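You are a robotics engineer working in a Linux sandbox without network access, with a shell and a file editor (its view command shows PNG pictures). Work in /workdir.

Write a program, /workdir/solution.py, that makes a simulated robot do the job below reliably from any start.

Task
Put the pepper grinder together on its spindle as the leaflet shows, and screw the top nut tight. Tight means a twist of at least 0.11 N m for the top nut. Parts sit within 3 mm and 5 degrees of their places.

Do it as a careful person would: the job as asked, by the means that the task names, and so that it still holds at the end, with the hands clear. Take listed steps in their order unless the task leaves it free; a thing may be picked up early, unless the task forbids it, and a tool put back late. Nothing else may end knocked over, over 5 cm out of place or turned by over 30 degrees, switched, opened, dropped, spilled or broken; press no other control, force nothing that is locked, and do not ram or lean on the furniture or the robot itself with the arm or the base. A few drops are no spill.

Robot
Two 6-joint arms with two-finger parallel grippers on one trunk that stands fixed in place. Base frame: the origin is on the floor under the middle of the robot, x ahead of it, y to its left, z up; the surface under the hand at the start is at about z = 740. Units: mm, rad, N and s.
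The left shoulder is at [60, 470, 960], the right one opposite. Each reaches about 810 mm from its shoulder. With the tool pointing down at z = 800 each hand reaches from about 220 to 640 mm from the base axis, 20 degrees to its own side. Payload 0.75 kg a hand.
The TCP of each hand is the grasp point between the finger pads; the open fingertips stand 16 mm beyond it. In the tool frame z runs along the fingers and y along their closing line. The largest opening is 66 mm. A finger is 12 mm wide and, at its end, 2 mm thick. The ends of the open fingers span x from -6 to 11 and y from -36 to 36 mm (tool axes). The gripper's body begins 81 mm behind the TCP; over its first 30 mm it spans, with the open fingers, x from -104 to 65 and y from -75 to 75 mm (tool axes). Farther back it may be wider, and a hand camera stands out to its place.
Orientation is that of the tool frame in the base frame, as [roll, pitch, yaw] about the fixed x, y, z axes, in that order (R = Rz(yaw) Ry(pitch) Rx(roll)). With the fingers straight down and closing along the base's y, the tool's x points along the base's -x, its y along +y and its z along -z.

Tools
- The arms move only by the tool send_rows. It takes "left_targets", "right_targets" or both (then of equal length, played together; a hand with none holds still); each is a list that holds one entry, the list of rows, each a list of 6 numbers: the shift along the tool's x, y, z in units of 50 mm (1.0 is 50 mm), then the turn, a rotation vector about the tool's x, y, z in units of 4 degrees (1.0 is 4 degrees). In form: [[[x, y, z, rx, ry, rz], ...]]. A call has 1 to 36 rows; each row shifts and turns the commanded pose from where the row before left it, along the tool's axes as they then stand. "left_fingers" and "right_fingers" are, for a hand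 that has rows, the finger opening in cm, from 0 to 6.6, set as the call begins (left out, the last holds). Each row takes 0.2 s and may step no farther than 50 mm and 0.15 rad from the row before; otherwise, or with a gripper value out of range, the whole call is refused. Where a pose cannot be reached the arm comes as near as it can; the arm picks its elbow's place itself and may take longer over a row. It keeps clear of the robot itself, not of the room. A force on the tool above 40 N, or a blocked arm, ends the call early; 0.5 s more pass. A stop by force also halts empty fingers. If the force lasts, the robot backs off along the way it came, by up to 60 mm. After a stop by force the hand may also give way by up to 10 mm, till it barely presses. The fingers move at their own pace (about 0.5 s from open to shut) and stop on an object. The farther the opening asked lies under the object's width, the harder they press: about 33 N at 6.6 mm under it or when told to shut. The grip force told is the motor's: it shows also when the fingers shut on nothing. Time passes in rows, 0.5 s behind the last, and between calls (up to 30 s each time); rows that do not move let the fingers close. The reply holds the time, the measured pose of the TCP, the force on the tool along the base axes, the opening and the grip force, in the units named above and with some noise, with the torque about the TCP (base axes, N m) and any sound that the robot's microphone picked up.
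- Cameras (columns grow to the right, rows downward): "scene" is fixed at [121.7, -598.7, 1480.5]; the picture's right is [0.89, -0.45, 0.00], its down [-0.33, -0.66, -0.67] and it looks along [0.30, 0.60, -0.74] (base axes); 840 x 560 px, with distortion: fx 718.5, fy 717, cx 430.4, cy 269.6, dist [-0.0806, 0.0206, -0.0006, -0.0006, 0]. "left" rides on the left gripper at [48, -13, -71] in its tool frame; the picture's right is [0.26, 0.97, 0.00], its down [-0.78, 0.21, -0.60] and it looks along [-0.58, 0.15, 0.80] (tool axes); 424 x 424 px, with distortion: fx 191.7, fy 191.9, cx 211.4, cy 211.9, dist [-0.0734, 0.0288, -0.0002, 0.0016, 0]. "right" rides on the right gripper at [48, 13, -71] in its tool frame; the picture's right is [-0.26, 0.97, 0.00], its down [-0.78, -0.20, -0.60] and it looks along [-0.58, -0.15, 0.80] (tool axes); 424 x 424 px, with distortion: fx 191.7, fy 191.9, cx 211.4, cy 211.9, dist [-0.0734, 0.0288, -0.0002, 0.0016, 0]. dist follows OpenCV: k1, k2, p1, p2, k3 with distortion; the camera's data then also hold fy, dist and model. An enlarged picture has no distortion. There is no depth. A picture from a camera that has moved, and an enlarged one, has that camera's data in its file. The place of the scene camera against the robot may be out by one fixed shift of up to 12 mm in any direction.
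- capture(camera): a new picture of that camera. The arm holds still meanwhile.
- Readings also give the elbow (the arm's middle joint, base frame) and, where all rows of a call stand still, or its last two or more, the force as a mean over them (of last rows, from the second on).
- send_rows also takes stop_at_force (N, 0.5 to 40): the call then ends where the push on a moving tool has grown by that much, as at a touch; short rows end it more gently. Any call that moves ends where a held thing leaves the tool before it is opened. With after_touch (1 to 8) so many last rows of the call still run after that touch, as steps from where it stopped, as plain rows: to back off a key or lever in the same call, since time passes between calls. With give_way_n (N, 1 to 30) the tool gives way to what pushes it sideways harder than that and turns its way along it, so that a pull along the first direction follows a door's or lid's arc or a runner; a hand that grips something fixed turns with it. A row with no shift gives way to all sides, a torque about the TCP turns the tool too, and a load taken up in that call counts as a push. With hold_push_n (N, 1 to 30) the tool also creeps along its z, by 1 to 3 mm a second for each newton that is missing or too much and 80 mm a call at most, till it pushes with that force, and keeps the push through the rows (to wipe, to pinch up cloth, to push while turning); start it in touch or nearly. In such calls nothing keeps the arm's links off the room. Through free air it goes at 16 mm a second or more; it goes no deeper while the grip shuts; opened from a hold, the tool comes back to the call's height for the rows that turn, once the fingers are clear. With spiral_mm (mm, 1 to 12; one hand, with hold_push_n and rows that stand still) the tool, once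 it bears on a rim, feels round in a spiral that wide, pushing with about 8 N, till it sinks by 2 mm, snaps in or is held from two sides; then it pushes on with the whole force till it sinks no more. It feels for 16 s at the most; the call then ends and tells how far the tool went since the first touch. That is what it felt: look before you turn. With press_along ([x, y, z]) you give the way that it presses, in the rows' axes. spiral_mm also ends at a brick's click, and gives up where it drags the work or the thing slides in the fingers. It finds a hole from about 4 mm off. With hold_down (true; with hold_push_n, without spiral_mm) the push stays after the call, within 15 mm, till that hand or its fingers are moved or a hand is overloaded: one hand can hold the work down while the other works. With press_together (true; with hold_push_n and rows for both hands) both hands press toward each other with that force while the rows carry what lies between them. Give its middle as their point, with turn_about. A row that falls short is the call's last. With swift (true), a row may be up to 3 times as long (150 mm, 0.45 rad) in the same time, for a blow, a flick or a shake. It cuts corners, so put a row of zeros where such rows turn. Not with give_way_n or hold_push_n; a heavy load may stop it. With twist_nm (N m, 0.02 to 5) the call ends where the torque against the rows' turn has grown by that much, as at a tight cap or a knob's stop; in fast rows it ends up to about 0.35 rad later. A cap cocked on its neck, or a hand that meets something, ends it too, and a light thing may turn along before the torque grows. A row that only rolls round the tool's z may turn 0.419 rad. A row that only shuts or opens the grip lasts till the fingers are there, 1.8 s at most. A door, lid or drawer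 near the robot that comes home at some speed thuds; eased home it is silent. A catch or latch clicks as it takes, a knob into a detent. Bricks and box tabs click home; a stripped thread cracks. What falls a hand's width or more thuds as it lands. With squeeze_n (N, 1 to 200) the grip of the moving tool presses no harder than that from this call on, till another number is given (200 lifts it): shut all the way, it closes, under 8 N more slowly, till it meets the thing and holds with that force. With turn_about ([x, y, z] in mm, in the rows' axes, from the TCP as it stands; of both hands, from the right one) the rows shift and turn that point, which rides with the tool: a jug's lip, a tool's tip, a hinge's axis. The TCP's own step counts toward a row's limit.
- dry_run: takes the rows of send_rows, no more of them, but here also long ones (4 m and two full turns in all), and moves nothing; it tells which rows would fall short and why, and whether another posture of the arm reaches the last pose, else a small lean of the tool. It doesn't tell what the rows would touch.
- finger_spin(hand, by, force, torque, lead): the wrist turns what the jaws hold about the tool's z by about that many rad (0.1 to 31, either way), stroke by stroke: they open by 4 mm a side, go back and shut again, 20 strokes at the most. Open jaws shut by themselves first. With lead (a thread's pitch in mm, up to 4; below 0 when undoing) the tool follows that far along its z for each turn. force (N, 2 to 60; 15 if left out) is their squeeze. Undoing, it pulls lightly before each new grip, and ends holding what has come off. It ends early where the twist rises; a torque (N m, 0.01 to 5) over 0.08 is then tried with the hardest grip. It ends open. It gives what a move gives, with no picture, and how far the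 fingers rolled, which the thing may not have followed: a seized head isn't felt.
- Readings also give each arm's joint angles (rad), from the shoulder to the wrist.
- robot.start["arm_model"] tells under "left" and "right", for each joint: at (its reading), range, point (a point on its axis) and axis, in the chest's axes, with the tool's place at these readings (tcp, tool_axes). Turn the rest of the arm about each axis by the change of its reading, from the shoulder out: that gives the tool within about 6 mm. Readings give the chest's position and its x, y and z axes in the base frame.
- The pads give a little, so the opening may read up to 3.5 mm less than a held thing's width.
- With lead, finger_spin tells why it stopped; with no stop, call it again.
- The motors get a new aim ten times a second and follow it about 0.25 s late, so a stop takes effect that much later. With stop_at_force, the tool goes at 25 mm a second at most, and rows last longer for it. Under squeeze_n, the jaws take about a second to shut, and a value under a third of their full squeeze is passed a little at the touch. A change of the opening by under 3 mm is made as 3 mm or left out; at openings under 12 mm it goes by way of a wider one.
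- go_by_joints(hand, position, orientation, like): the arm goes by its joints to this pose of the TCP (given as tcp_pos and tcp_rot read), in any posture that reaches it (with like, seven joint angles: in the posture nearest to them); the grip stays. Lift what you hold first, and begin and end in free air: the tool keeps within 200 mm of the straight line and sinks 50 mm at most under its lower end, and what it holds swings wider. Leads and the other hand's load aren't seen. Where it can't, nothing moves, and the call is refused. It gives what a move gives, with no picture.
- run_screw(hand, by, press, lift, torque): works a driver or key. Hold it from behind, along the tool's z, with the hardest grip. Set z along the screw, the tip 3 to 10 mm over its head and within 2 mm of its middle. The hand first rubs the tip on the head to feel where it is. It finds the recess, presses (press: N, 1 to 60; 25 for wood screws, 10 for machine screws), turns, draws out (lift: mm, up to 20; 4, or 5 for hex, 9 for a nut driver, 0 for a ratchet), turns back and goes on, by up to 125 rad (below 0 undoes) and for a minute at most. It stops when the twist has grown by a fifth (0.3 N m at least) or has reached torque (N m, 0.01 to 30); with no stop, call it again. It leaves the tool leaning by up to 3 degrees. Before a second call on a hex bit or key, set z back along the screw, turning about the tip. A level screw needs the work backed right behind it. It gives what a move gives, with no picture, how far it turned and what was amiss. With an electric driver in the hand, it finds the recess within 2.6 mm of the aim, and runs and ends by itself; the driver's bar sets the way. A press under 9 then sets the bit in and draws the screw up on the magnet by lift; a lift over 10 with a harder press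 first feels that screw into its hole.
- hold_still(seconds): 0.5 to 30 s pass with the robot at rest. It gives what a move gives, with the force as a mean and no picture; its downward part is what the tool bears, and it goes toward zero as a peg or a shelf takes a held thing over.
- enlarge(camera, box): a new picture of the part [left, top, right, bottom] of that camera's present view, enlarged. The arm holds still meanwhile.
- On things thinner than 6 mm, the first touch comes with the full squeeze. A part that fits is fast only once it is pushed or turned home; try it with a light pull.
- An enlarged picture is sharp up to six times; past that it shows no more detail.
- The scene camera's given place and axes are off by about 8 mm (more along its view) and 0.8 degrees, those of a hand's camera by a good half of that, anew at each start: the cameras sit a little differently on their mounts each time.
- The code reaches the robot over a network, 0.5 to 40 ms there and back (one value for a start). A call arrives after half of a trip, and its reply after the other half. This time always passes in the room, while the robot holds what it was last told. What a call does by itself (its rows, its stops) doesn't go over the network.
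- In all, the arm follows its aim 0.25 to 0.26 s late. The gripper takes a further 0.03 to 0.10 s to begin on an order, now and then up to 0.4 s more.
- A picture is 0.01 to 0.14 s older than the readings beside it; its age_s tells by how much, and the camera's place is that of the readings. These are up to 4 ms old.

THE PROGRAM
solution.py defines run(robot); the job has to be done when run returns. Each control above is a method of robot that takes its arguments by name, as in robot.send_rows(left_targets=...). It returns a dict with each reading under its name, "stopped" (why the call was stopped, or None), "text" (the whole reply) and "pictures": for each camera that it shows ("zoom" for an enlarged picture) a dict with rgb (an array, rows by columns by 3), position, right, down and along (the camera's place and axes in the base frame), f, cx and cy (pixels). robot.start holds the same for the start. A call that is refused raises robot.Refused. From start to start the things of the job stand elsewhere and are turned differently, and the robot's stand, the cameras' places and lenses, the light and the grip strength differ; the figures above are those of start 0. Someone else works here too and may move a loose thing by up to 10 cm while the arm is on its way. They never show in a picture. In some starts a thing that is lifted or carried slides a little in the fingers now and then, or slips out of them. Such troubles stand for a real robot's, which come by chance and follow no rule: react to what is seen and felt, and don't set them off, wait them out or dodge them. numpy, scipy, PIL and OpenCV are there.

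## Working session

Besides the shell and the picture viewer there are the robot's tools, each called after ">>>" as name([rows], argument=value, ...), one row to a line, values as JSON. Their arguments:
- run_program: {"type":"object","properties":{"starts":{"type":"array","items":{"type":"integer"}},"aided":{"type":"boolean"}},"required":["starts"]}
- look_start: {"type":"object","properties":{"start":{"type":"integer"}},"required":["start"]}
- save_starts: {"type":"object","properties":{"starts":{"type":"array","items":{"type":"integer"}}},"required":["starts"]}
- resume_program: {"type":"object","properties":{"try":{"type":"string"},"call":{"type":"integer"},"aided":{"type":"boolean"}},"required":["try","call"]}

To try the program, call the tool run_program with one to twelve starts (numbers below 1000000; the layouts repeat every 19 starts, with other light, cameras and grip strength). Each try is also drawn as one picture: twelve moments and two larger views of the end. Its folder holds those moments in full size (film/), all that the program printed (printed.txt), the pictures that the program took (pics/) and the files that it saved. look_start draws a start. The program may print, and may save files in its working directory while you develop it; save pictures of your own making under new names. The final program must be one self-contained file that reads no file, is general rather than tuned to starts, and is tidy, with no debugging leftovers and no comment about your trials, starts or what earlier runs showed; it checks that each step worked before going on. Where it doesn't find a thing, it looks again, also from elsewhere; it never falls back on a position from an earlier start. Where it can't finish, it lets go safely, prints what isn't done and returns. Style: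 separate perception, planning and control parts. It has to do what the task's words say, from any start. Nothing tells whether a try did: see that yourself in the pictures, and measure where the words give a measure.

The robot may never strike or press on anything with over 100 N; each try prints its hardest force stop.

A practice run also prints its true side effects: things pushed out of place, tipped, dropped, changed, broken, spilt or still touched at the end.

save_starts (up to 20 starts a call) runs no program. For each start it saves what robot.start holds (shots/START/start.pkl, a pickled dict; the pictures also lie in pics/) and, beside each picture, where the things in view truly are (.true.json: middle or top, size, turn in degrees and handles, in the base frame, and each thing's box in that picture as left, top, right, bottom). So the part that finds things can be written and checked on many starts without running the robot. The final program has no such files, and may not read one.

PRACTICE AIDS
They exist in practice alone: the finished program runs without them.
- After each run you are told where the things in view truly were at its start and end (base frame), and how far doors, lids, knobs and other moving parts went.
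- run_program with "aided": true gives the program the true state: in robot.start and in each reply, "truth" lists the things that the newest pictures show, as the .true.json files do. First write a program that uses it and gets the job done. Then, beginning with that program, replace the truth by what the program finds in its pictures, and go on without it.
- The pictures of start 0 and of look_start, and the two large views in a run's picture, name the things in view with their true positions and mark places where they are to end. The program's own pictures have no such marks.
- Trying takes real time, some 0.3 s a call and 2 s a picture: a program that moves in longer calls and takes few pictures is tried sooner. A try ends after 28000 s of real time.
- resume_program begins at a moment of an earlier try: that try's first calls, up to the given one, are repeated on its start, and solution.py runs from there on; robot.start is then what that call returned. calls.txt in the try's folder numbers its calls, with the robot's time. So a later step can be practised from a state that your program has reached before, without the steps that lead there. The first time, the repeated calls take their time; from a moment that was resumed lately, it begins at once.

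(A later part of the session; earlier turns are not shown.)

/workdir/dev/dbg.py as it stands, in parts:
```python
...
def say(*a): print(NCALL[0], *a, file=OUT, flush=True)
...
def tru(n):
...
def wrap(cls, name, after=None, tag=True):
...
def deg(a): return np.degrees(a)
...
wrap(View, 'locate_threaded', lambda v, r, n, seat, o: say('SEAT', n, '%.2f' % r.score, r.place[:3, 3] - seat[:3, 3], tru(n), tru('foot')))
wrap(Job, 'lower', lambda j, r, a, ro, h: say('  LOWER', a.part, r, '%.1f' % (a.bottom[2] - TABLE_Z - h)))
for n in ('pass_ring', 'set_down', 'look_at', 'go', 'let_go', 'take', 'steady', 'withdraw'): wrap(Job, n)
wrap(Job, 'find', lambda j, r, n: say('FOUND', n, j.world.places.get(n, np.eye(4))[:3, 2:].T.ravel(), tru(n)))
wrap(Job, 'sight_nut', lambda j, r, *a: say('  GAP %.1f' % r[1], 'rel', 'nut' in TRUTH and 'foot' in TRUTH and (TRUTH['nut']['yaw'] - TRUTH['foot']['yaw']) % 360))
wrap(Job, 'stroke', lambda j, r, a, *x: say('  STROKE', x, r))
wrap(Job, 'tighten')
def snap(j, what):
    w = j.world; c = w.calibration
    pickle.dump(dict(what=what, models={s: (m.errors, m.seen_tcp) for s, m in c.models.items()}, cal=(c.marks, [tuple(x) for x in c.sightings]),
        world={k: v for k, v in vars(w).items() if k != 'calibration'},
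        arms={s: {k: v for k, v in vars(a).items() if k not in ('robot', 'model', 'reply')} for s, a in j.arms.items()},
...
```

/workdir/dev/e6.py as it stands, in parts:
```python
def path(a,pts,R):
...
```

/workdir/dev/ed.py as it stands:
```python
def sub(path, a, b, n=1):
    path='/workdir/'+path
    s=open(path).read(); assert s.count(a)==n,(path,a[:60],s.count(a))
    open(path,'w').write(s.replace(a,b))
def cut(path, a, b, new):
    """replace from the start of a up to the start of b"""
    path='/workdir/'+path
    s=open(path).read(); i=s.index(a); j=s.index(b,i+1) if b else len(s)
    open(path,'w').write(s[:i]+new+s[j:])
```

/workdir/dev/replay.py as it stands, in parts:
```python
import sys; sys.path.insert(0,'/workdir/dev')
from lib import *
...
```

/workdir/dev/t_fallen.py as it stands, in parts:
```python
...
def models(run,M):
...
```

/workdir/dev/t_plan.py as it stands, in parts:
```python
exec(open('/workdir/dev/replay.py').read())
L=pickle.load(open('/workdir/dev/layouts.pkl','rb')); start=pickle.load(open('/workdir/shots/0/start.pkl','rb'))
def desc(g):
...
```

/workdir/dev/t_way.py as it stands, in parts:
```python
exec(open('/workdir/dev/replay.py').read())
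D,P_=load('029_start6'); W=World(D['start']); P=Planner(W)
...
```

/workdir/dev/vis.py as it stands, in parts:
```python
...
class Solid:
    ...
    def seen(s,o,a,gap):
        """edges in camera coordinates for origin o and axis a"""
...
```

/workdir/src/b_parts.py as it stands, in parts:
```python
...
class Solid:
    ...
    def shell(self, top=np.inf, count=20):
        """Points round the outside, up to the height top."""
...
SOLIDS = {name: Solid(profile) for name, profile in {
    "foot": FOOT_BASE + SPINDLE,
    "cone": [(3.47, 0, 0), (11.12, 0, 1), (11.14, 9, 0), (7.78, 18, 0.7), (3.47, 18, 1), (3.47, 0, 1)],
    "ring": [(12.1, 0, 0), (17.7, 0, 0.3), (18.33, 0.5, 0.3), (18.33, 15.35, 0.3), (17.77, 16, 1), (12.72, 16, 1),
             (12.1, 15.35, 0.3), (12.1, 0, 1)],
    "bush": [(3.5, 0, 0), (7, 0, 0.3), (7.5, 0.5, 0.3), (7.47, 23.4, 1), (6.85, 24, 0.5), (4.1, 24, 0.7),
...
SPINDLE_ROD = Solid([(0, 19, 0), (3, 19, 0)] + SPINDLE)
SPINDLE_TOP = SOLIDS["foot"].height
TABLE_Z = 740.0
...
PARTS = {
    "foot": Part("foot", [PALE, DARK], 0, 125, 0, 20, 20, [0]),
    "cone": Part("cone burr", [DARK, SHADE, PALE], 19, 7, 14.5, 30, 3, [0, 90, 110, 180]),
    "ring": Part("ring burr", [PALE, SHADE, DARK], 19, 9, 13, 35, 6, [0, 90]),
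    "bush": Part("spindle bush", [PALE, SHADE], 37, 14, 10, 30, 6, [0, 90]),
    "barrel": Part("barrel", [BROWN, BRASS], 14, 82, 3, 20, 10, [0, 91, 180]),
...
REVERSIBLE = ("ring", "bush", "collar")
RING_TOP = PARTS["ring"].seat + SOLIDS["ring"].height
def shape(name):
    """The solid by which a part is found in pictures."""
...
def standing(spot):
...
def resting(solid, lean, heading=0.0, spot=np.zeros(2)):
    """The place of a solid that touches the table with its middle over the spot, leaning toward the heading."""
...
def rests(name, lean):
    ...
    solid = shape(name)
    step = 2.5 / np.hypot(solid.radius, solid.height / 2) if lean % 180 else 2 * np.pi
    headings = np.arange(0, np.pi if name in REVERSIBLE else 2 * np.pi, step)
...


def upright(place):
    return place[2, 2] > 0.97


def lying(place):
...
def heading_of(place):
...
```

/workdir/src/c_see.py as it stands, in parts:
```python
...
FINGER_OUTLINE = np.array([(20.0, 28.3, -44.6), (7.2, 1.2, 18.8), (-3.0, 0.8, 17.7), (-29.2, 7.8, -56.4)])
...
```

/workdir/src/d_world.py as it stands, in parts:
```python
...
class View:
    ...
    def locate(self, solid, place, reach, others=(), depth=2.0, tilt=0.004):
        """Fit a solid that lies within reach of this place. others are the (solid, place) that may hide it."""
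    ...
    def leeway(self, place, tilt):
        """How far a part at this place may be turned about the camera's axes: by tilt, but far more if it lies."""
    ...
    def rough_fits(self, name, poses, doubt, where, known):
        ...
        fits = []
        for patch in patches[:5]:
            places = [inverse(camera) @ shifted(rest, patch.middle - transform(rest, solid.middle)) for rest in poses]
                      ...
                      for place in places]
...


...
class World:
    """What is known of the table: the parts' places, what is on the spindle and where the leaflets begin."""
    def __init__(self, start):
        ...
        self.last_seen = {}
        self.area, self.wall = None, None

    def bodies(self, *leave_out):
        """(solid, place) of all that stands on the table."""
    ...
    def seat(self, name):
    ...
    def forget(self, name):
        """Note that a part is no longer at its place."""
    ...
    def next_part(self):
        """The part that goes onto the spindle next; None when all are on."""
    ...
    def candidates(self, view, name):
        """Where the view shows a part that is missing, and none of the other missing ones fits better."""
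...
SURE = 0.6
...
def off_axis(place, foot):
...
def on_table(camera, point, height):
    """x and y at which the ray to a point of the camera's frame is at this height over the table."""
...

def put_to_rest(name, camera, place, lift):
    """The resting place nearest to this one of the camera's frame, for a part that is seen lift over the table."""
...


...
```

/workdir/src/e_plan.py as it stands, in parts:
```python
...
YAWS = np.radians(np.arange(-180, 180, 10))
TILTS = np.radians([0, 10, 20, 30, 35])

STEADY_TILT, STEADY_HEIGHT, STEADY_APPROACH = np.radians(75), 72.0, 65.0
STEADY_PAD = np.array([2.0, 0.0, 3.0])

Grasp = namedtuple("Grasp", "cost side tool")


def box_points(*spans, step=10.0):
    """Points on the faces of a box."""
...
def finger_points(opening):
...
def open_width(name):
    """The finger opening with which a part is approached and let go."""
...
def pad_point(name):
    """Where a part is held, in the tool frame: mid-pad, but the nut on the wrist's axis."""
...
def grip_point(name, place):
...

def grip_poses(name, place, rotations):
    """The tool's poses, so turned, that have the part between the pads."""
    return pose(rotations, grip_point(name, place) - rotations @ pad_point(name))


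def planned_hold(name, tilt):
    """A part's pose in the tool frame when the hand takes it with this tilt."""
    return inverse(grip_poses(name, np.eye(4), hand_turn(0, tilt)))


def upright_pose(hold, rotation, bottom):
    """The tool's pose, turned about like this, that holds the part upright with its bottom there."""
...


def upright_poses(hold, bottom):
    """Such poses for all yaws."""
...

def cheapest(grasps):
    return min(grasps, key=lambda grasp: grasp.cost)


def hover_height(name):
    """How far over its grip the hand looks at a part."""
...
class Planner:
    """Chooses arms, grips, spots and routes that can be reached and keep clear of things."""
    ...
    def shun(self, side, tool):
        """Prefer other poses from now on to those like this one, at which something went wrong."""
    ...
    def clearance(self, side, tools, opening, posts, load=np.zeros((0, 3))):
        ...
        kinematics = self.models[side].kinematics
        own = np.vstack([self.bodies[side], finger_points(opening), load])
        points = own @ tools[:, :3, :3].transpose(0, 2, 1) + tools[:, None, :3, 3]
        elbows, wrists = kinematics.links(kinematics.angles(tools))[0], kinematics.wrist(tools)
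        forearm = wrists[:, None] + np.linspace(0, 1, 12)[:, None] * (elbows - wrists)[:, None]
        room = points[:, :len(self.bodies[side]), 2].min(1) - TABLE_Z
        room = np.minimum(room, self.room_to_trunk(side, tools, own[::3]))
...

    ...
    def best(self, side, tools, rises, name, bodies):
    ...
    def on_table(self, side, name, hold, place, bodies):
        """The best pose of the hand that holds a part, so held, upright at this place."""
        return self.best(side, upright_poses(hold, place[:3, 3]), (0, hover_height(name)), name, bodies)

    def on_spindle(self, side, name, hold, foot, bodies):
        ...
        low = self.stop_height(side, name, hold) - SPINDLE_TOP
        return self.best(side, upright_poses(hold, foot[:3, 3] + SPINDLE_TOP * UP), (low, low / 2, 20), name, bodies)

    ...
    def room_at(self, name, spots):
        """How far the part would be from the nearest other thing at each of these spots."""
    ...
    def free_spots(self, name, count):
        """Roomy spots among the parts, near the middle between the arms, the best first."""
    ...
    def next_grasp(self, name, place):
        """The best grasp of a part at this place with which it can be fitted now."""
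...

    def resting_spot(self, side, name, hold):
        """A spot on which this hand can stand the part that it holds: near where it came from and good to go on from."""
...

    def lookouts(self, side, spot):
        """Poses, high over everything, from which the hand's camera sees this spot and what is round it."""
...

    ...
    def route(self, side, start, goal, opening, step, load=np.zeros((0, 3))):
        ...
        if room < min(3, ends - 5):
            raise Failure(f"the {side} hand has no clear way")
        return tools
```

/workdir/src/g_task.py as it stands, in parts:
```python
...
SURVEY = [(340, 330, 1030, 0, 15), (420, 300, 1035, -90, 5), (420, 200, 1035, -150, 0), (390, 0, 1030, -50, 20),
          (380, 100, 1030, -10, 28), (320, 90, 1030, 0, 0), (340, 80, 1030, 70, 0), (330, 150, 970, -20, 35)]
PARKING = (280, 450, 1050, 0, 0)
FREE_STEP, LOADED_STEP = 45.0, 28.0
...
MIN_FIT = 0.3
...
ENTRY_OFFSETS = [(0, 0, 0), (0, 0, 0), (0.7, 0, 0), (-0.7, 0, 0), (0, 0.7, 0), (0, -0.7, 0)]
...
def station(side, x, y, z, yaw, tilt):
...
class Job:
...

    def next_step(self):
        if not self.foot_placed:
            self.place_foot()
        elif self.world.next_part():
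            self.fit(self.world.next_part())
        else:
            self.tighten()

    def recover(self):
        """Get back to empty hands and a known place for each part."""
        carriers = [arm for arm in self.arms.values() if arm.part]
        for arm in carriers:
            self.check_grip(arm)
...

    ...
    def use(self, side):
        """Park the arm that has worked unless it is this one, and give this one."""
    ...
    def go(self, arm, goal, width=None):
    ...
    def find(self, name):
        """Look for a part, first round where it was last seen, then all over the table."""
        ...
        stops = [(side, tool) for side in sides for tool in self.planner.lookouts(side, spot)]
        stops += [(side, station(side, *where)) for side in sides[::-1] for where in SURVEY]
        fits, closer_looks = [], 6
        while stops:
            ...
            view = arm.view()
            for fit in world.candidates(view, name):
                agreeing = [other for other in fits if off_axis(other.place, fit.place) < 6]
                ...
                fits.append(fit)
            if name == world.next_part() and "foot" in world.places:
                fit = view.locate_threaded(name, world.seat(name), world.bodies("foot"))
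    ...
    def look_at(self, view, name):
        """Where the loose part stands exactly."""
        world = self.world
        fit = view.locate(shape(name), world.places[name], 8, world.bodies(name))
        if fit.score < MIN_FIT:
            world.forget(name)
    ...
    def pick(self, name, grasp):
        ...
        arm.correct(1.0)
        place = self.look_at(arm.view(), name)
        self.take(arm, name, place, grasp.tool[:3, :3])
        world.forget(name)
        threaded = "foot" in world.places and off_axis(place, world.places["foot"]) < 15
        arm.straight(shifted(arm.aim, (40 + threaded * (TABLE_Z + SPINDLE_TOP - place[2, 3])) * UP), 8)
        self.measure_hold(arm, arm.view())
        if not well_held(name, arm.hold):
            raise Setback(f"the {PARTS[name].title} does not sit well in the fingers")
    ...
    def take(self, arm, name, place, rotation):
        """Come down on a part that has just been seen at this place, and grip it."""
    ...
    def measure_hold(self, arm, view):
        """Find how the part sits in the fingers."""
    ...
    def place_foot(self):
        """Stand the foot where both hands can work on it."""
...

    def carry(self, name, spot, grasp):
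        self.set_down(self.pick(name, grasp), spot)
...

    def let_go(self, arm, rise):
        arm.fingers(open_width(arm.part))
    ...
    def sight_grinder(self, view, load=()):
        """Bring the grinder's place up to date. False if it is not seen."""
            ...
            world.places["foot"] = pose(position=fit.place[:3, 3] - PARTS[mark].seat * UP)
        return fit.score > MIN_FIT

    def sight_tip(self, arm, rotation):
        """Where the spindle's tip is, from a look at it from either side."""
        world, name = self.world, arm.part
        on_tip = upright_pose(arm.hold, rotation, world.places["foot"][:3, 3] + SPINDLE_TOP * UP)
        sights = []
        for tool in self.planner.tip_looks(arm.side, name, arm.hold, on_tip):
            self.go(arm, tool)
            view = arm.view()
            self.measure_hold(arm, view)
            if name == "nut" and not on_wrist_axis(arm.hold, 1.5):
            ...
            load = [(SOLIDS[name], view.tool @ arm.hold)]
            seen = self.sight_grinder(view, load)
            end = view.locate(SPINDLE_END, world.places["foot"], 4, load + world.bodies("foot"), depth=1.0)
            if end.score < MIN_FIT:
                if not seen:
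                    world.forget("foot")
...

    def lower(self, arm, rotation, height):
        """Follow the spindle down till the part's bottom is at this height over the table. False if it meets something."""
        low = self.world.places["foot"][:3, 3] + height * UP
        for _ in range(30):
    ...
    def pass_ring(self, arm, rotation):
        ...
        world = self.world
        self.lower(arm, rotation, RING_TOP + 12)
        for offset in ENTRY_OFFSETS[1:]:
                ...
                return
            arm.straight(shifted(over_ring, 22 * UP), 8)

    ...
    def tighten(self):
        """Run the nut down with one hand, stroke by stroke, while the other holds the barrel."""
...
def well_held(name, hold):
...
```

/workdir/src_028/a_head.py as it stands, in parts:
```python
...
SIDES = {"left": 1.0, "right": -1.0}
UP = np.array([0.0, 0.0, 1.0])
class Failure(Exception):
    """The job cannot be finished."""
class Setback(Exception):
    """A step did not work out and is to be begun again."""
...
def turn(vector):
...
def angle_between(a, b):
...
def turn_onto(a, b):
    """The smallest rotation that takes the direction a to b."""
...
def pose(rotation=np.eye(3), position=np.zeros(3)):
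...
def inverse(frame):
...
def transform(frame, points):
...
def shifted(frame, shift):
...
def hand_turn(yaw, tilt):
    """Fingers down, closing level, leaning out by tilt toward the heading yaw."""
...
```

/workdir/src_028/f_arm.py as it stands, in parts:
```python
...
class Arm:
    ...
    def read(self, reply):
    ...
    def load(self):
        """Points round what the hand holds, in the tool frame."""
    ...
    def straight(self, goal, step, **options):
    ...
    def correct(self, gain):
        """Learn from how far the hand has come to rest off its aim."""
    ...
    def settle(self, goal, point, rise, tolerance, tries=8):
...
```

```bash
cd /workdir && cat > /tmp/e4.py <<'E'
import sys; sys.path.insert(0,'/workdir/dev')
from ed import *
B='src/b_parts.py'; D='src/d_world.py'; C='src/c_see.py'; G='src/g_task.py'; P='src/e_plan.py'
sub(B,'step = 2.5 / np.hypot','step = 3 / np.hypot')
sub(B,'return place[2, 2] > 0.97','return place[2, 2] > 0.9')
sub(D,'for patch in patches[:5]:','for patch in patches[:4 if lying(poses[0]) else 5]:')
sub(D,'''        self.area, self.wall = None, None
''','''        self.area, self.wall = None, None
        self.ring_shift = np.zeros(3)
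''')
# ---- planner
sub(P,'''TILTS = np.radians([0, 10, 20, 30, 35])
''','''TILTS = np.radians([0, 10, 20, 30, 35])
RIGHTING_TILTS = np.radians([-48, -42, -35, -20, 0, 20, 35, 42, 48])
LAID_LEAN = np.radians(85)
''')
cut(P,'def grip_poses','def planned_hold','''def grip_poses(name, place, rotations):
    """The tool's poses, so turned, that have the part between the pads and the fingertips no lower than it."""
    tools = pose(rotations, grip_point(name, place) - rotations @ pad_point(name))
    fingertips = (tools[..., 2, :3] @ FINGER_OUTLINE[1:3].T).min(-1) + tools[..., 2, 3]
    lowest = transform(place, SOLIDS[name].shell())[:, 2].min()
    return shifted(tools, np.maximum(lowest + 0.5 - fingertips, 0)[..., None] * UP)


''')
cut(P,'def upright_pose(','def cheapest','''def holding_pose(hold, rotation, place):
    """The tool's pose, turned about like this, that holds the part at this place."""
    rotation = turn_onto(rotation @ hold[:3, 2], place[:3, 2]) @ rotation
    return pose(rotation, place[:3, 3] - rotation @ hold[:3, 3])


def upright_pose(hold, rotation, bottom):
    return holding_pose(hold, rotation, pose(position=bottom))


def resting_poses(name, hold, spot, lean=0.0):
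    """The tool's poses, one for each yaw, that hold the part with this lean on the level of the spot."""
    tilt = np.arctan2(-hold[0, 2], -hold[2, 2])
    lean = np.copysign(lean, tilt)
    tool = holding_pose(hold, hand_turn(0, tilt - lean), resting(SOLIDS[name], lean))
    return shifted(pose(turn(YAWS[:, None] * UP)) @ tool, spot - TABLE_Z * UP)


def safe_lean(name):
    """A lean from which a part that is let go drops onto its bottom and stays there."""
    solid = SOLIDS[name]
    return 0.6 * np.arctan2(solid.r[1], solid.height / 2)


def end_for_end(name, place):
    return place @ pose(turn([0, np.pi, 0]), SOLIDS[name].height * UP)


''')
sub(P,'upright_poses(hold, place[:3, 3])','resting_poses(name, hold, place[:3, 3])')
sub(P,'''        return self.best(side, upright_poses(hold, foot[:3, 3] + SPINDLE_TOP * UP), (low, low / 2, 20), name, bodies)''',
'''        tools = resting_poses(name, hold, foot[:3, 3] + SPINDLE_TOP * UP)
        return self.best(side, tools, (low, low / 2, 20), name, bodies)''')
sub(P,'''        own = np.vstack([self.bodies[side], finger_points(opening), load])
''','''        own = np.vstack([self.bodies[side], load, finger_points(opening)])
''')
sub(P,'points[:, :len(self.bodies[side]), 2]','points[:, :len(self.bodies[side]) + len(load), 2]')
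cut(P,'    def resting_spot(','    def lookouts','''    def resting_spots(self, name, home):
        """Spots for a part, each with a cost that is low near its home and where it is good to go on from."""
        spots = self.free_spots(name, 14) + [standing(home)] * bool(self.room_at(name, home[None]) > 5)
        can_plan = name != "foot" and "foot" in self.world.places
        return [(spot, off_axis(spot, standing(home)) / 100 + (can_plan and min(self.next_grasp(name, spot).cost, 5)))
                for spot in spots]

    def putting_down(self, side, name, hold, spots):
        """The best pose in which to let go of a part, so held, on one of the spots.

        It is stood up if the hand can lean that far; else it is laid down with its top toward the arm's shoulder,
        from where the next grip can stand it up.
        """
        posts, shoulder = self.posts(self.world.bodies(name)), self.models[side].kinematics.shoulder
        grasps = [Grasp(np.inf, side, None)]
        for lean, extra in ((0.0, 0), (safe_lean(name), 2), (LAID_LEAN, 15)):
            for spot, cost in spots:
                overhang = np.sin(lean) * SOLIDS[name].height / 2
                if cheapest(grasps).cost > cost + extra and self.room_at(name, spot[None, :2, 3]) > overhang:
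                    tools = resting_poses(name, hold, spot[:3, 3], lean)
                    costs = self.costs(side, tools, (0, hover_height(name)), open_width(name), posts)
                    if lean == LAID_LEAN:
                        costs += 4 * angle_between((tools @ hold)[:, :3, 2], (shoulder - spot[:3, 3]) * [1, 1, 0])
                    grasps.append(Grasp(costs.min() + cost + extra, side, tools[costs.argmin()]))
        return cheapest(grasps)

    def righting(self, name):
        """The best grasp of a fallen part for putting it down again, and its place as that grasp takes it."""
        found, bodies = self.world.places[name], self.world.bodies(name)
        spots, options = self.resting_spots(name, found[:2, 3]), []
        places = [found, end_for_end(name, found)] if name in REVERSIBLE else [found]
        yaw_sets = heading_of(found) + np.array([[0], [np.pi]]) if lying(found) else [YAWS]
        for side, place, yaws, tilt in itertools.product(SIDES, places, yaw_sets, RIGHTING_TILTS):
            tools = grip_poses(name, place, hand_turn(yaws, tilt))
            grasp = self.best(side, tools, (0, hover_height(name)), name, bodies)
            if np.isfinite(grasp.cost):
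                onward = self.putting_down(side, name, inverse(grasp.tool) @ place, spots)
                options.append((grasp.cost + onward.cost, grasp, place))
        cost, grasp, place = min(options, key=lambda option: option[0], default=(np.inf, None, None))
        if np.isinf(cost):
            raise Failure(f"the {PARTS[name].title} has fallen where no hand can take it")
        return grasp, place

''')
sub(P,'''            raise Failure(f"the {side} hand has no clear way")''','''            self.shun(side, goal)
            raise Setback(f"the {side} hand has no clear way")''')
# ---- job
cut(G,'    def next_step','    def recover','''    def next_step(self):
        name = self.world.next_part() if self.foot_placed else "foot"
        if name is None:
            self.tighten()
        elif not upright(self.world.places[name]):
            self.stand_up(name)
        elif name == "foot":
            self.place_foot()
        else:
            self.fit(name)

''')
cut(G,'''            for fit in world.candidates(view, name):''','''            if name == world.next_part() and "foot"''','''            unsure = []
            for fit in world.candidates(view, name):
                agreeing = [other for other in fits if same_place(name, other.place, fit.place)]
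                if fit.score + sum(other.score for other in agreeing) > (SURE if upright(fit.place) else 1.0):
                    world.places[name] = fit.place
                    self.foot_placed &= name != "foot"
                    return
                if not agreeing:
                    unsure.append(fit.place[:2, 3])
                fits.append(fit)
            if unsure and closer_looks:
                closer_looks -= 1
                stops[:0] = [(side, tool) for tool in self.planner.lookouts(side, unsure[0])[:2]]
''')
sub(G,'''        stops += [(side, station(side, *where)) for side in sides[::-1] for where in SURVEY]
''','''        stops += [(side, station(side, *where)) for side in sides[::-1] for where in SURVEY + [FAR_LOOK]]
''')
sub(G,'PARKING = (280','FAR_LOOK = (300, 480, 1050, 60, 0)\nPARKING = (280')
sub(G,'''        fit = view.locate(shape(name), world.places[name], 8, world.bodies(name))
''','''        place = world.places[name]
        fit = view.locate(shape(name), place, 8, world.bodies(name), tilt=view.leeway(place, 0.004))
''')
sub(G,'''        place = self.look_at(arm.view(), name)
        self.take(arm, name, place, grasp.tool[:3, :3])
        world.forget(name)
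''','''        expected, place = world.places[name], self.look_at(arm.view(), name)
        world.forget(name)
        self.take(arm, name, place, turn_onto(expected[:3, 2], place[:3, 2]) @ grasp.tool[:3, :3])
''')
sub(G,'if not well_held(name, arm.hold):','if upright(place) and not well_held(name, arm.hold):')
cut(G,'    def carry(self','    def let_go','''    def stand_up(self, name):
        """Stand a fallen part up, which may take more than one grip."""
        for _ in range(4):
            grasp, self.world.places[name] = self.planner.righting(name)
            self.put_back(self.pick(name, grasp))
            if upright(self.world.places[name]):
                return
        raise Failure(f"the {PARTS[name].title} could not be stood up")

    def carry(self, name, spot, grasp):
        arm = self.pick(name, grasp)
        grasp = self.planner.on_table(arm.side, name, arm.hold, spot, self.world.bodies())
        if np.isinf(grasp.cost):
            raise Setback(f"the {PARTS[name].title} cannot be put there with this grip")
        self.set_down(arm, grasp.tool)

    def put_back(self, arm):
        spots = self.planner.resting_spots(arm.part, self.world.last_seen[arm.part])
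        grasp = self.planner.putting_down(arm.side, arm.part, arm.hold, spots)
        if np.isinf(grasp.cost):
            raise Failure(f"there is no room to put the {PARTS[arm.part].title} down")
        self.set_down(self.use(arm.side), grasp.tool)

    def set_down(self, arm, tool):
        """Let go of the held part about at this pose of the hand, and see how it has come to rest."""
        name, place = arm.part, tool @ arm.hold
        self.go(arm, shifted(tool, 40 * UP))
        arm.correct(1.0)
        self.measure_hold(arm, arm.view())
        goal = holding_pose(arm.hold, tool[:3, :3], place)
        arm.straight(shifted(goal, 10 * UP), 10)
        arm.correct(1.0)
        arm.settle(shifted(goal, 3 * UP), arm.hold[:3, 3], 12, 2.0)
        arm.straight(shifted(goal, -2 * UP), 2)
        self.world.places[name] = standing(arm.bottom)
        self.let_go(arm, hover_height(name) + 10)
        if place[2, 2] > 0.999:
            self.look_at(arm.view(), name)
        else:
            self.world.forget(name)
            self.find(name)

''')
sub(G,'''        return fit.score > MIN_FIT

    def sight_tip''','''        return fit.score > MIN_FIT

    def sight_ring(self, view, load):
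        """Note how far the ring burr, which has some play, sits off the middle of the foot that was just seen."""
        world = self.world
        others = [*load, *world.bodies("ring", "foot"), (SPINDLE_ROD, world.places["foot"])]
        fit = view.locate(SOLIDS["ring"], world.seat("ring"), 3, others, depth=0.3)
        if fit.score > 0.45:
            world.ring_shift = (fit.place - world.seat("ring"))[:3, 3] * [1, 1, 0]

    def sight_tip''')
sub(G,'''            seen = self.sight_grinder(view, load)
''','''            seen = self.sight_grinder(view, load)
            if seen and name == "barrel":
                self.sight_ring(view, load)
''')
sub(G,'def lower(self, arm, rotation, height):','def lower(self, arm, rotation, height, shift=0.0):')
sub(G,'low = self.world.places["foot"][:3, 3] + height * UP','low = self.world.places["foot"][:3, 3] + shift + height * UP')
cut(G,'        self.lower(arm, rotation, RING_TOP + 12)','            arm.straight(shifted(over_ring, 22','''        self.lower(arm, rotation, RING_TOP + 12, world.ring_shift)
        for offset in ENTRY_OFFSETS[1:]:
            view = arm.view()
            self.measure_hold(arm, view)
            self.sight_grinder(view, [(SOLIDS["barrel"], view.tool @ arm.hold)])
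            world.places["foot"] = standing(world.places["foot"][:3, 3])
            shift = 0.85 * world.ring_shift + 2 * rotation @ offset * [1, 1, 0]
            over_ring = upright_pose(arm.hold, rotation, world.places["foot"][:3, 3] + shift + (RING_TOP + 3) * UP)
            arm.settle(over_ring, arm.hold[:3, 3], 16, 0.6)
            if self.lower(arm, rotation, RING_TOP - 8, shift):
                return
''')
sub(D,'''def put_to_rest(''','''def same_place(name, a, b):
    along = a[:3, 2] @ b[:3, 2]
    apart = np.linalg.norm(transform(a, shape(name).middle) - transform(b, shape(name).middle))
    return apart < 6 and (abs(along) if name in REVERSIBLE else along) > 0.95


def put_to_rest(''')
sub('dev/dbg.py',"lambda j, r, a, ro, h: say(","lambda j, r, a, ro, h, *x: say(")
sub('dev/dbg.py',"wrap(Job, 'find', lambda j, r, n: say('FOUND', n, j.world.places.get(n, np.eye(4))[:3, 2:].T.ravel(), tru(n)))","""wrap(Job, 'find', lambda j, r, n: say('FOUND', n, j.world.places.get(n, np.eye(4))[:3, 2:].T.ravel(), tru(n)))
def desc(t): return 'tilt %.0f yaw %.0f at %s' % (deg(np.arctan2(t[2, 0], -t[2, 2])) * -1, deg(np.arctan2(-t[0, 1], t[1, 1])), t[:3, 3].round())
wrap(World, 'candidates', lambda w, r, v, n: say('  CAND', n, *['%.2f %s lean %.0f head %.0f;' % (f.score, transform(f.place, shape(n).middle).round(), deg(np.arccos(np.clip(f.place[2, 2], -1, 1))), deg(heading_of(f.place))) for f in r], tru(n)), False)
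wrap(Job, 'sight_ring', lambda j, r, *a: say('  RINGSHIFT', j.world.ring_shift), False)
wrap(Planner, 'righting', lambda p, r, n: say('RIGHTING', n, r[0].side, desc(r[0].tool), '%.1f' % r[0].cost), False)
_sd = Job.set_down
def set_down(j, a, tool): say('SETDOWN', a.part, a.side, desc(tool), 'lean %.0f' % deg(np.arccos(np.clip((tool @ a.hold)[2, 2], -1, 1)))); return _sd(j, a, tool)
Job.set_down = set_down""")
E
python3 /tmp/e4.py; grep -n "upright_poses\|resting_spot(" src/*.py
cat > dev/t_right.py <<'E'
exec(open('/workdir/dev/replay.py').read())
L=pickle.load(open('/workdir/dev/layouts.pkl','rb')); start=pickle.load(open('/workdir/shots/0/start.pkl','rb'))
def desc(g):
    t=g.tool; return '%s %d/%d(%.1f)'%(g.side[0],-round(np.degrees(np.arctan2(t[2,0],-t[2,2]))),round(np.degrees(np.arctan2(-t[0,1],t[1,1]))),g.cost)
rng=np.random.default_rng(int(sys.argv[1]))
for k in range(int(sys.argv[2])):
    s=rng.integers(19); T,wall=L[s]; t0=time.time(); W=World(start); W.places={n:standing(p) for n,p in T.items()}; W.wall=wall-4
    c=np.vstack([transform(p,so.shell()) for so,p in W.bodies()])[:,:2]; W.area=np.array([c.min(0),c.max(0)]); P=Planner(W)
    name=rng.choice(['barrel','barrel','bush','bush','cone','ring','guide','head','collar','nut','nut']); lean=rng.choice(PARTS[name].leans[1:]) if name!='barrel' else 91
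    for n in list(PARTS)[1:list(PARTS).index(name)]: W.places.pop(n,None); W.stack.append(n)
    if name not in W.places or 'foot' not in W.places: continue
    while True:
        spot=rng.uniform(W.area[0],W.area[1])
        if P.room_at(name,spot[None])>10: break
    W.places[name]=resting(SOLIDS[name],np.radians(lean),rng.uniform(-3.14,3.14),spot)
    out=[s,name,lean,spot.round(),round(np.degrees(heading_of(W.places[name]))),':']
    try:
      for _ in range(4):
        g,pl=P.righting(name); hold=inverse(g.tool)@pl; W.forget(name)
        d=P.putting_down(g.side,name,hold,P.resting_spots(name,W.last_seen[name])); pl=d.tool@hold; le=np.degrees(np.arccos(np.clip(pl[2,2],-1,1)))
        out+=[desc(g),'->',desc(d),'lean %.0f;'%le]
        if le<60 or name=='guide': break
        W.places[name]=resting(SOLIDS[name],np.radians(90),heading_of(pl),transform(pl,SOLIDS[name].middle)[:2])
      else: out+=['LOOP']
    except Failure as e: out+=['FAIL']
    print(*out,'%.0fs'%(time.time()-t0),flush=True)
E
(python3 dev/t_right.py 1 22 > /tmp/a.txt 2>&1 &  python3 dev/t_right.py 2 22 > /tmp/b.txt 2>&1; wait); cat /tmp/a.txt /tmp/b.txt
```

```text
8 ring 90 [ 593. -175.] 161 : r 48/-19(0.5) -> r -42/-180(1.7) lean 0; 3s
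4 bush 90 [308. 109.] 14 : l 35/14(1.1) -> l -37/-100(2.4) lean 18; 3s
15 bush 90 [478. -64.] -17 : r 0/-17(1.2) -> r -5/60(18.6) lean 85; l 35/-120(1.7) -> l -37/80(3.6) lean 18; 5s
18 barrel 91 [ 344. -118.] -86 : FAIL 1s
0 collar 90 [388. -66.] 173 : r 48/-7(0.6) -> r -42/160(0.1) lean 0; 5s
14 nut 90 [386. -31.] -122 : r 20/58(0.0) -> r -44/-60(3.8) lean 26; 1s
13 bush 90 [ 434. -280.] 44 : r 42/-136(2.1) -> r -48/-60(1.2) lean 0; 4s
18 ring 90 [388. 276.] -166 : l -42/-166(1.3) -> l 48/-120(0.9) lean 0; 5s
14 head 180 [ 367. -153.] 51 : r 48/-30(1.3) -> r -47/10(20.5) lean 85; r 20/10(0.6) -> r -37/-60(2.4) lean 33; 7s
14 nut 90 [321. 287.] 3 : l -42/3(0.0) -> l 48/60(2.0) lean 0; 1s
11 head 180 [ 491. -141.] 115 : r 48/-20(0.3) -> r -47/40(17.8) lean 85; r -20/40(0.0) -> r -25/40(15.7) lean 85; r -20/40(0.0) -> r -25/40(15.7) lean 85; r 20/40(0.9) -> r -37/-20(2.2) lean 33; 11s
1 head 180 [296. 196.] -111 : l 48/-140(0.1) -> l -47/-20(19.7) lean 85; l 0/160(0.1) -> l 57/-140(3.1) lean 33; 7s
14 ring 90 [410. 220.] 121 : l 20/121(1.6) -> l -31/-130(2.3) lean 39; 3s
1 nut 90 [302. 104.] 110 : l 20/-70(0.9) -> l -44/40(2.9) lean 26; 2s
18 nut 180 [360. 263.] -28 : l 48/-120(0.5) -> l -47/-50(17.0) lean 85; l -20/-50(0.0) -> l -25/-30(15.5) lean 85; l 0/-30(0.0) -> l -5/-30(15.5) lean 85; l 0/-30(0.0) -> l -5/-30(15.5) lean 85; LOOP 4s
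2 guide 180 [317. 231.] 151 : l -35/70(0.2) -> l 60/-150(22.4) lean 85; 3s
18 nut 90 [398. -95.] 97 : r -20/97(0.3) -> r 44/130(3.5) lean 26; 2s
16 nut 90 [ 456. -172.] 117 : r -42/117(0.4) -> r 48/120(3.3) lean 0; 1s
8 barrel 91 [ 527. -158.] -37 : r 0/143(0.7) -> r -74/130(4.5) lean 17; 2s
9 barrel 91 [388.  30.] -43 : l 0/-43(0.8) -> l 91/-120(2.0) lean 0; 2s
0 head 180 [420. 122.] 48 : l 48/30(0.1) -> l -47/-110(21.3) lean 85; l -48/70(0.3) -> l 42/-120(0.5) lean 0; 7s
12 barrel 91 [317. -21.] -109 : r 20/71(0.3) -> r -71/-50(1.3) lean 0; 3s
15 bush 90 [361. 172.] -147 : l -42/33(0.1) -> l 48/40(1.4) lean 0; 5s
6 guide 180 [ 328. -194.] -81 : r 48/130(0.7) -> r -47/100(19.7) lean 85; 3s
13 bush 90 [ 445. -263.] -24 : r 35/156(1.3) -> r -37/-70(2.7) lean 18; 4s
12 head 180 [333.  33.] 168 : r 48/120(0.3) -> r -47/0(21.6) lean 85; r 0/180(0.0) -> r 57/140(3.1) lean 33; 7s
16 head 92 [306. -30.] 4 : r -20/4(0.9) -> r 39/130(2.4) lean 33; 3s
7 head 180 [484.  71.] 70 : l -48/170(1.4) -> l 47/150(20.5) lean 85; l 20/-30(0.7) -> l -37/-110(2.4) lean 33; 6s
13 barrel 91 [ 341. -238.] 138 : r 35/-42(0.1) -> r -56/-30(1.6) lean 0; 2s
9 head 92 [501. -76.] 6 : r -35/-174(1.0) -> r -42/100(21.5) lean 85; r -48/-80(1.4) -> r 42/-30(0.1) lean 0; 5s
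16 collar 90 [463.  17.] 141 : l 20/-39(0.0) -> l -30/160(2.1) lean 40; 3s
11 cone 110 [510.  53.] 69 : FAIL 1s
12 bush 90 [ 351. -217.] -144 : r -20/36(0.9) -> r 52/-30(4.0) lean 18; 4s
9 barrel 91 [513. -53.] 143 : FAIL 1s
6 nut 90 [492.  82.] 96 : l -42/96(0.1) -> l 48/-110(2.7) lean 0; 1s
7 collar 90 [326. -89.] -115 : r -20/-115(1.1) -> r 30/0(2.1) lean 40; 3s
7 collar 90 [ 308. -171.] 120 : r 48/-60(0.5) -> r -42/-10(0.1) lean 0; 7s
11 cone 90 [535. 193.] 27 : l 20/27(0.9) -> l 25/100(19.6) lean 85; l 20/-80(0.5) -> l -39/-120(2.1) lean 31; 7s
16 guide 90 [487. -90.] 68 : FAIL 1s
9 nut 180 [ 374. -128.] 154 : r 48/-30(0.5) -> r -47/110(21.3) lean 85; r -48/-70(1.3) -> r 42/-20(0.4) lean 0; 4s
4 collar 90 [ 305. -108.] -176 : r 20/4(0.1) -> r -30/110(2.0) lean 40; 2s
11 nut 180 [326. 322.] -19 : l 48/70(0.6) -> l -47/-30(21.0) lean 85; l -35/-30(0.0) -> l -40/-30(20.4) lean 85; l -35/-30(0.0) -> l -40/-30(20.4) lean 85; l -35/-30(0.0) -> l -40/-30(20.4) lean 85; LOOP 4s
2 bush 90 [323.  46.] -48 : r -42/-48(0.7) -> r 48/120(0.7) lean 0; 5s
6 collar 90 [ 290. -146.] -104 : r -48/76(2.0) -> r 42/-80(0.3) lean 0; 5s
```

```bash
cd /workdir && cat > /tmp/e5.py <<'E'
import sys; sys.path.insert(0,'/workdir/dev')
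from ed import *
P='src/e_plan.py'
cut(P,'    def resting_spots(','    def righting','''    def resting_spots(self, name, home):
        """Spots for a part, with costs that are low near its home and where it is good to go on from."""
        places = self.free_spots(name, 14) + [standing(home)] * bool(self.room_at(name, home[None]) > 5)
        can_plan, posts = name != "foot" and "foot" in self.world.places, self.posts(self.world.bodies(name))
        slants = grip_poses(name, resting(SOLIDS[name], np.pi / 2), hand_turn([0, np.pi], np.radians([-35, 35])))
        spots = []
        for place in places:
            cost = off_axis(place, standing(home)) / 100 + (can_plan and min(self.next_grasp(name, place).cost, 5))
            regrips = [self.costs(side, all_yaws(tool, place[:3, 3]), (0, 40), open_width(name), posts)
                       for side in SIDES for tool in slants]
            spots.append(Spot(place[:3, 3], cost, np.min(regrips, 0).clip(max=10)))
        return spots

    def putting_down(self, side, name, hold, spots):
        """The best pose in which to let go of a part, so held, on one of the spots.

        It is stood up if the hand can lean that far; else it is laid down so that the next grip can stand it up.
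        """
        posts, grasps = self.posts(self.world.bodies(name)), [Grasp(np.inf, side, None)]
        for (lean, extra), spot in itertools.product(((0.0, 0), (safe_lean(name), 2), (LAID_LEAN, 15)), spots):
            overhang = np.sin(lean) * SOLIDS[name].height / 2
            if cheapest(grasps).cost > spot.cost + extra and self.room_at(name, spot.position[None, :2]) > overhang:
                tools = resting_poses(name, hold, spot.position, lean)
                costs = self.costs(side, tools, (0, hover_height(name)), open_width(name), posts)
                costs += spot.cost + extra + 4 * max(tools[0, 2, 2] + 0.65, 0)
                if lean == LAID_LEAN:
                    headings = [heading_of(tool @ hold) for tool in tools]
                    costs += np.interp(headings, YAWS, spot.regrip_costs, period=2 * np.pi)
                grasps.append(Grasp(costs.min(), side, tools[costs.argmin()]))
        return cheapest(grasps)

''')
sub(P,'''def resting_poses(''','''def all_yaws(tool, spot):
    """A pose that is meant for the table's origin, brought to this spot and turned about it by each yaw."""
    return shifted(pose(turn(YAWS[:, None] * UP)) @ tool, spot - TABLE_Z * UP)


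def resting_poses(''')
sub(P,'''    tool = holding_pose(hold, hand_turn(0, tilt - lean), resting(SOLIDS[name], lean))
    return shifted(pose(turn(YAWS[:, None] * UP)) @ tool, spot - TABLE_Z * UP)
''','''    return all_yaws(holding_pose(hold, hand_turn(0, tilt - lean), resting(SOLIDS[name], lean)), spot)
''')
sub(P,'''Grasp = namedtuple("Grasp", "cost side tool")
''','''Grasp = namedtuple("Grasp", "cost side tool")
# A spot for putting a part down. regrip_costs tell for each heading how hard it is to stand it up if it lies there.
Spot = namedtuple("Spot", "position cost regrip_costs")
''')
E
python3 /tmp/e5.py; (python3 dev/t_right.py 1 22 > /tmp/a.txt 2>&1 &  python3 dev/t_right.py 2 22 > /tmp/b.txt 2>&1; wait); cat /tmp/a.txt /tmp/b.txt | grep -E "barrel|180 \[|FAIL|LOOP|85"
```

```text
15 bush 90 [478. -64.] -17 : r 0/-17(1.2) -> r -5/110(16.8) lean 85; r -42/-70(0.6) -> r 48/100(0.6) lean 0; 6s
18 barrel 91 [ 344. -118.] -86 : FAIL 1s
14 head 180 [ 367. -153.] 51 : r 48/-30(1.3) -> r -47/-60(16.3) lean 85; r 48/-60(0.6) -> r -42/120(0.8) lean 0; 8s
11 head 180 [ 491. -141.] 115 : r 48/-20(0.3) -> r -47/140(16.4) lean 85; r 48/140(0.1) -> r -42/-50(0.2) lean 0; 11s
1 head 180 [296. 196.] -111 : l 48/-140(0.1) -> l -47/30(16.3) lean 85; l 20/30(0.0) -> l -37/30(2.1) lean 33; 8s
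18 nut 180 [360. 263.] -28 : l 48/-120(0.5) -> l -47/-140(15.7) lean 85; l 48/-140(0.7) -> l -42/50(0.0) lean 0; 4s
2 guide 180 [317. 231.] 151 : l 48/-120(0.8) -> l -47/-150(17.8) lean 85; 3s
8 barrel 91 [ 527. -158.] -37 : r 0/143(0.7) -> r -74/130(6.0) lean 17; 3s
9 barrel 91 [388.  30.] -43 : l 0/-43(0.8) -> l 74/-130(4.0) lean 17; 3s
0 head 180 [420. 122.] 48 : l 48/30(0.1) -> l -47/40(16.1) lean 85; l 48/40(0.3) -> l -42/50(0.4) lean 0; 8s
12 barrel 91 [317. -21.] -109 : r 20/71(0.3) -> r -54/-50(2.5) lean 17; 4s
6 guide 180 [ 328. -194.] -81 : r -42/-50(0.1) -> r 53/-60(15.8) lean 85; 4s
12 head 180 [333.  33.] 168 : r -48/-60(0.7) -> r 47/140(16.2) lean 85; r 48/-40(0.4) -> r -42/-60(0.8) lean 0; 9s
7 head 180 [484.  71.] 70 : l -48/170(1.4) -> l 47/30(16.8) lean 85; l -48/30(0.5) -> l 42/30(0.2) lean 0; 7s
13 barrel 91 [ 341. -238.] 138 : r 42/-42(0.1) -> r -49/-20(1.6) lean 0; 3s
9 head 92 [501. -76.] 6 : r -35/-174(1.0) -> r -42/-90(16.3) lean 85; l -48/90(0.6) -> l 42/-10(0.1) lean 0; 6s
11 cone 110 [510.  53.] 69 : FAIL 2s
9 barrel 91 [513. -53.] 143 : FAIL 1s
11 cone 90 [535. 193.] 27 : l 20/27(0.9) -> l 25/-150(17.1) lean 85; l 48/30(0.4) -> l -42/-140(0.1) lean 0; 8s
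16 guide 90 [487. -90.] 68 : FAIL 1s
9 nut 180 [ 374. -128.] 154 : r 48/-30(0.5) -> r -47/-70(16.7) lean 85; r -42/110(0.5) -> r 48/-30(1.2) lean 0; 4s
11 nut 180 [326. 322.] -19 : l 48/70(0.6) -> l -47/70(20.7) lean 85; l 48/70(0.7) -> l -42/-30(5.0) lean 0; 4s
```

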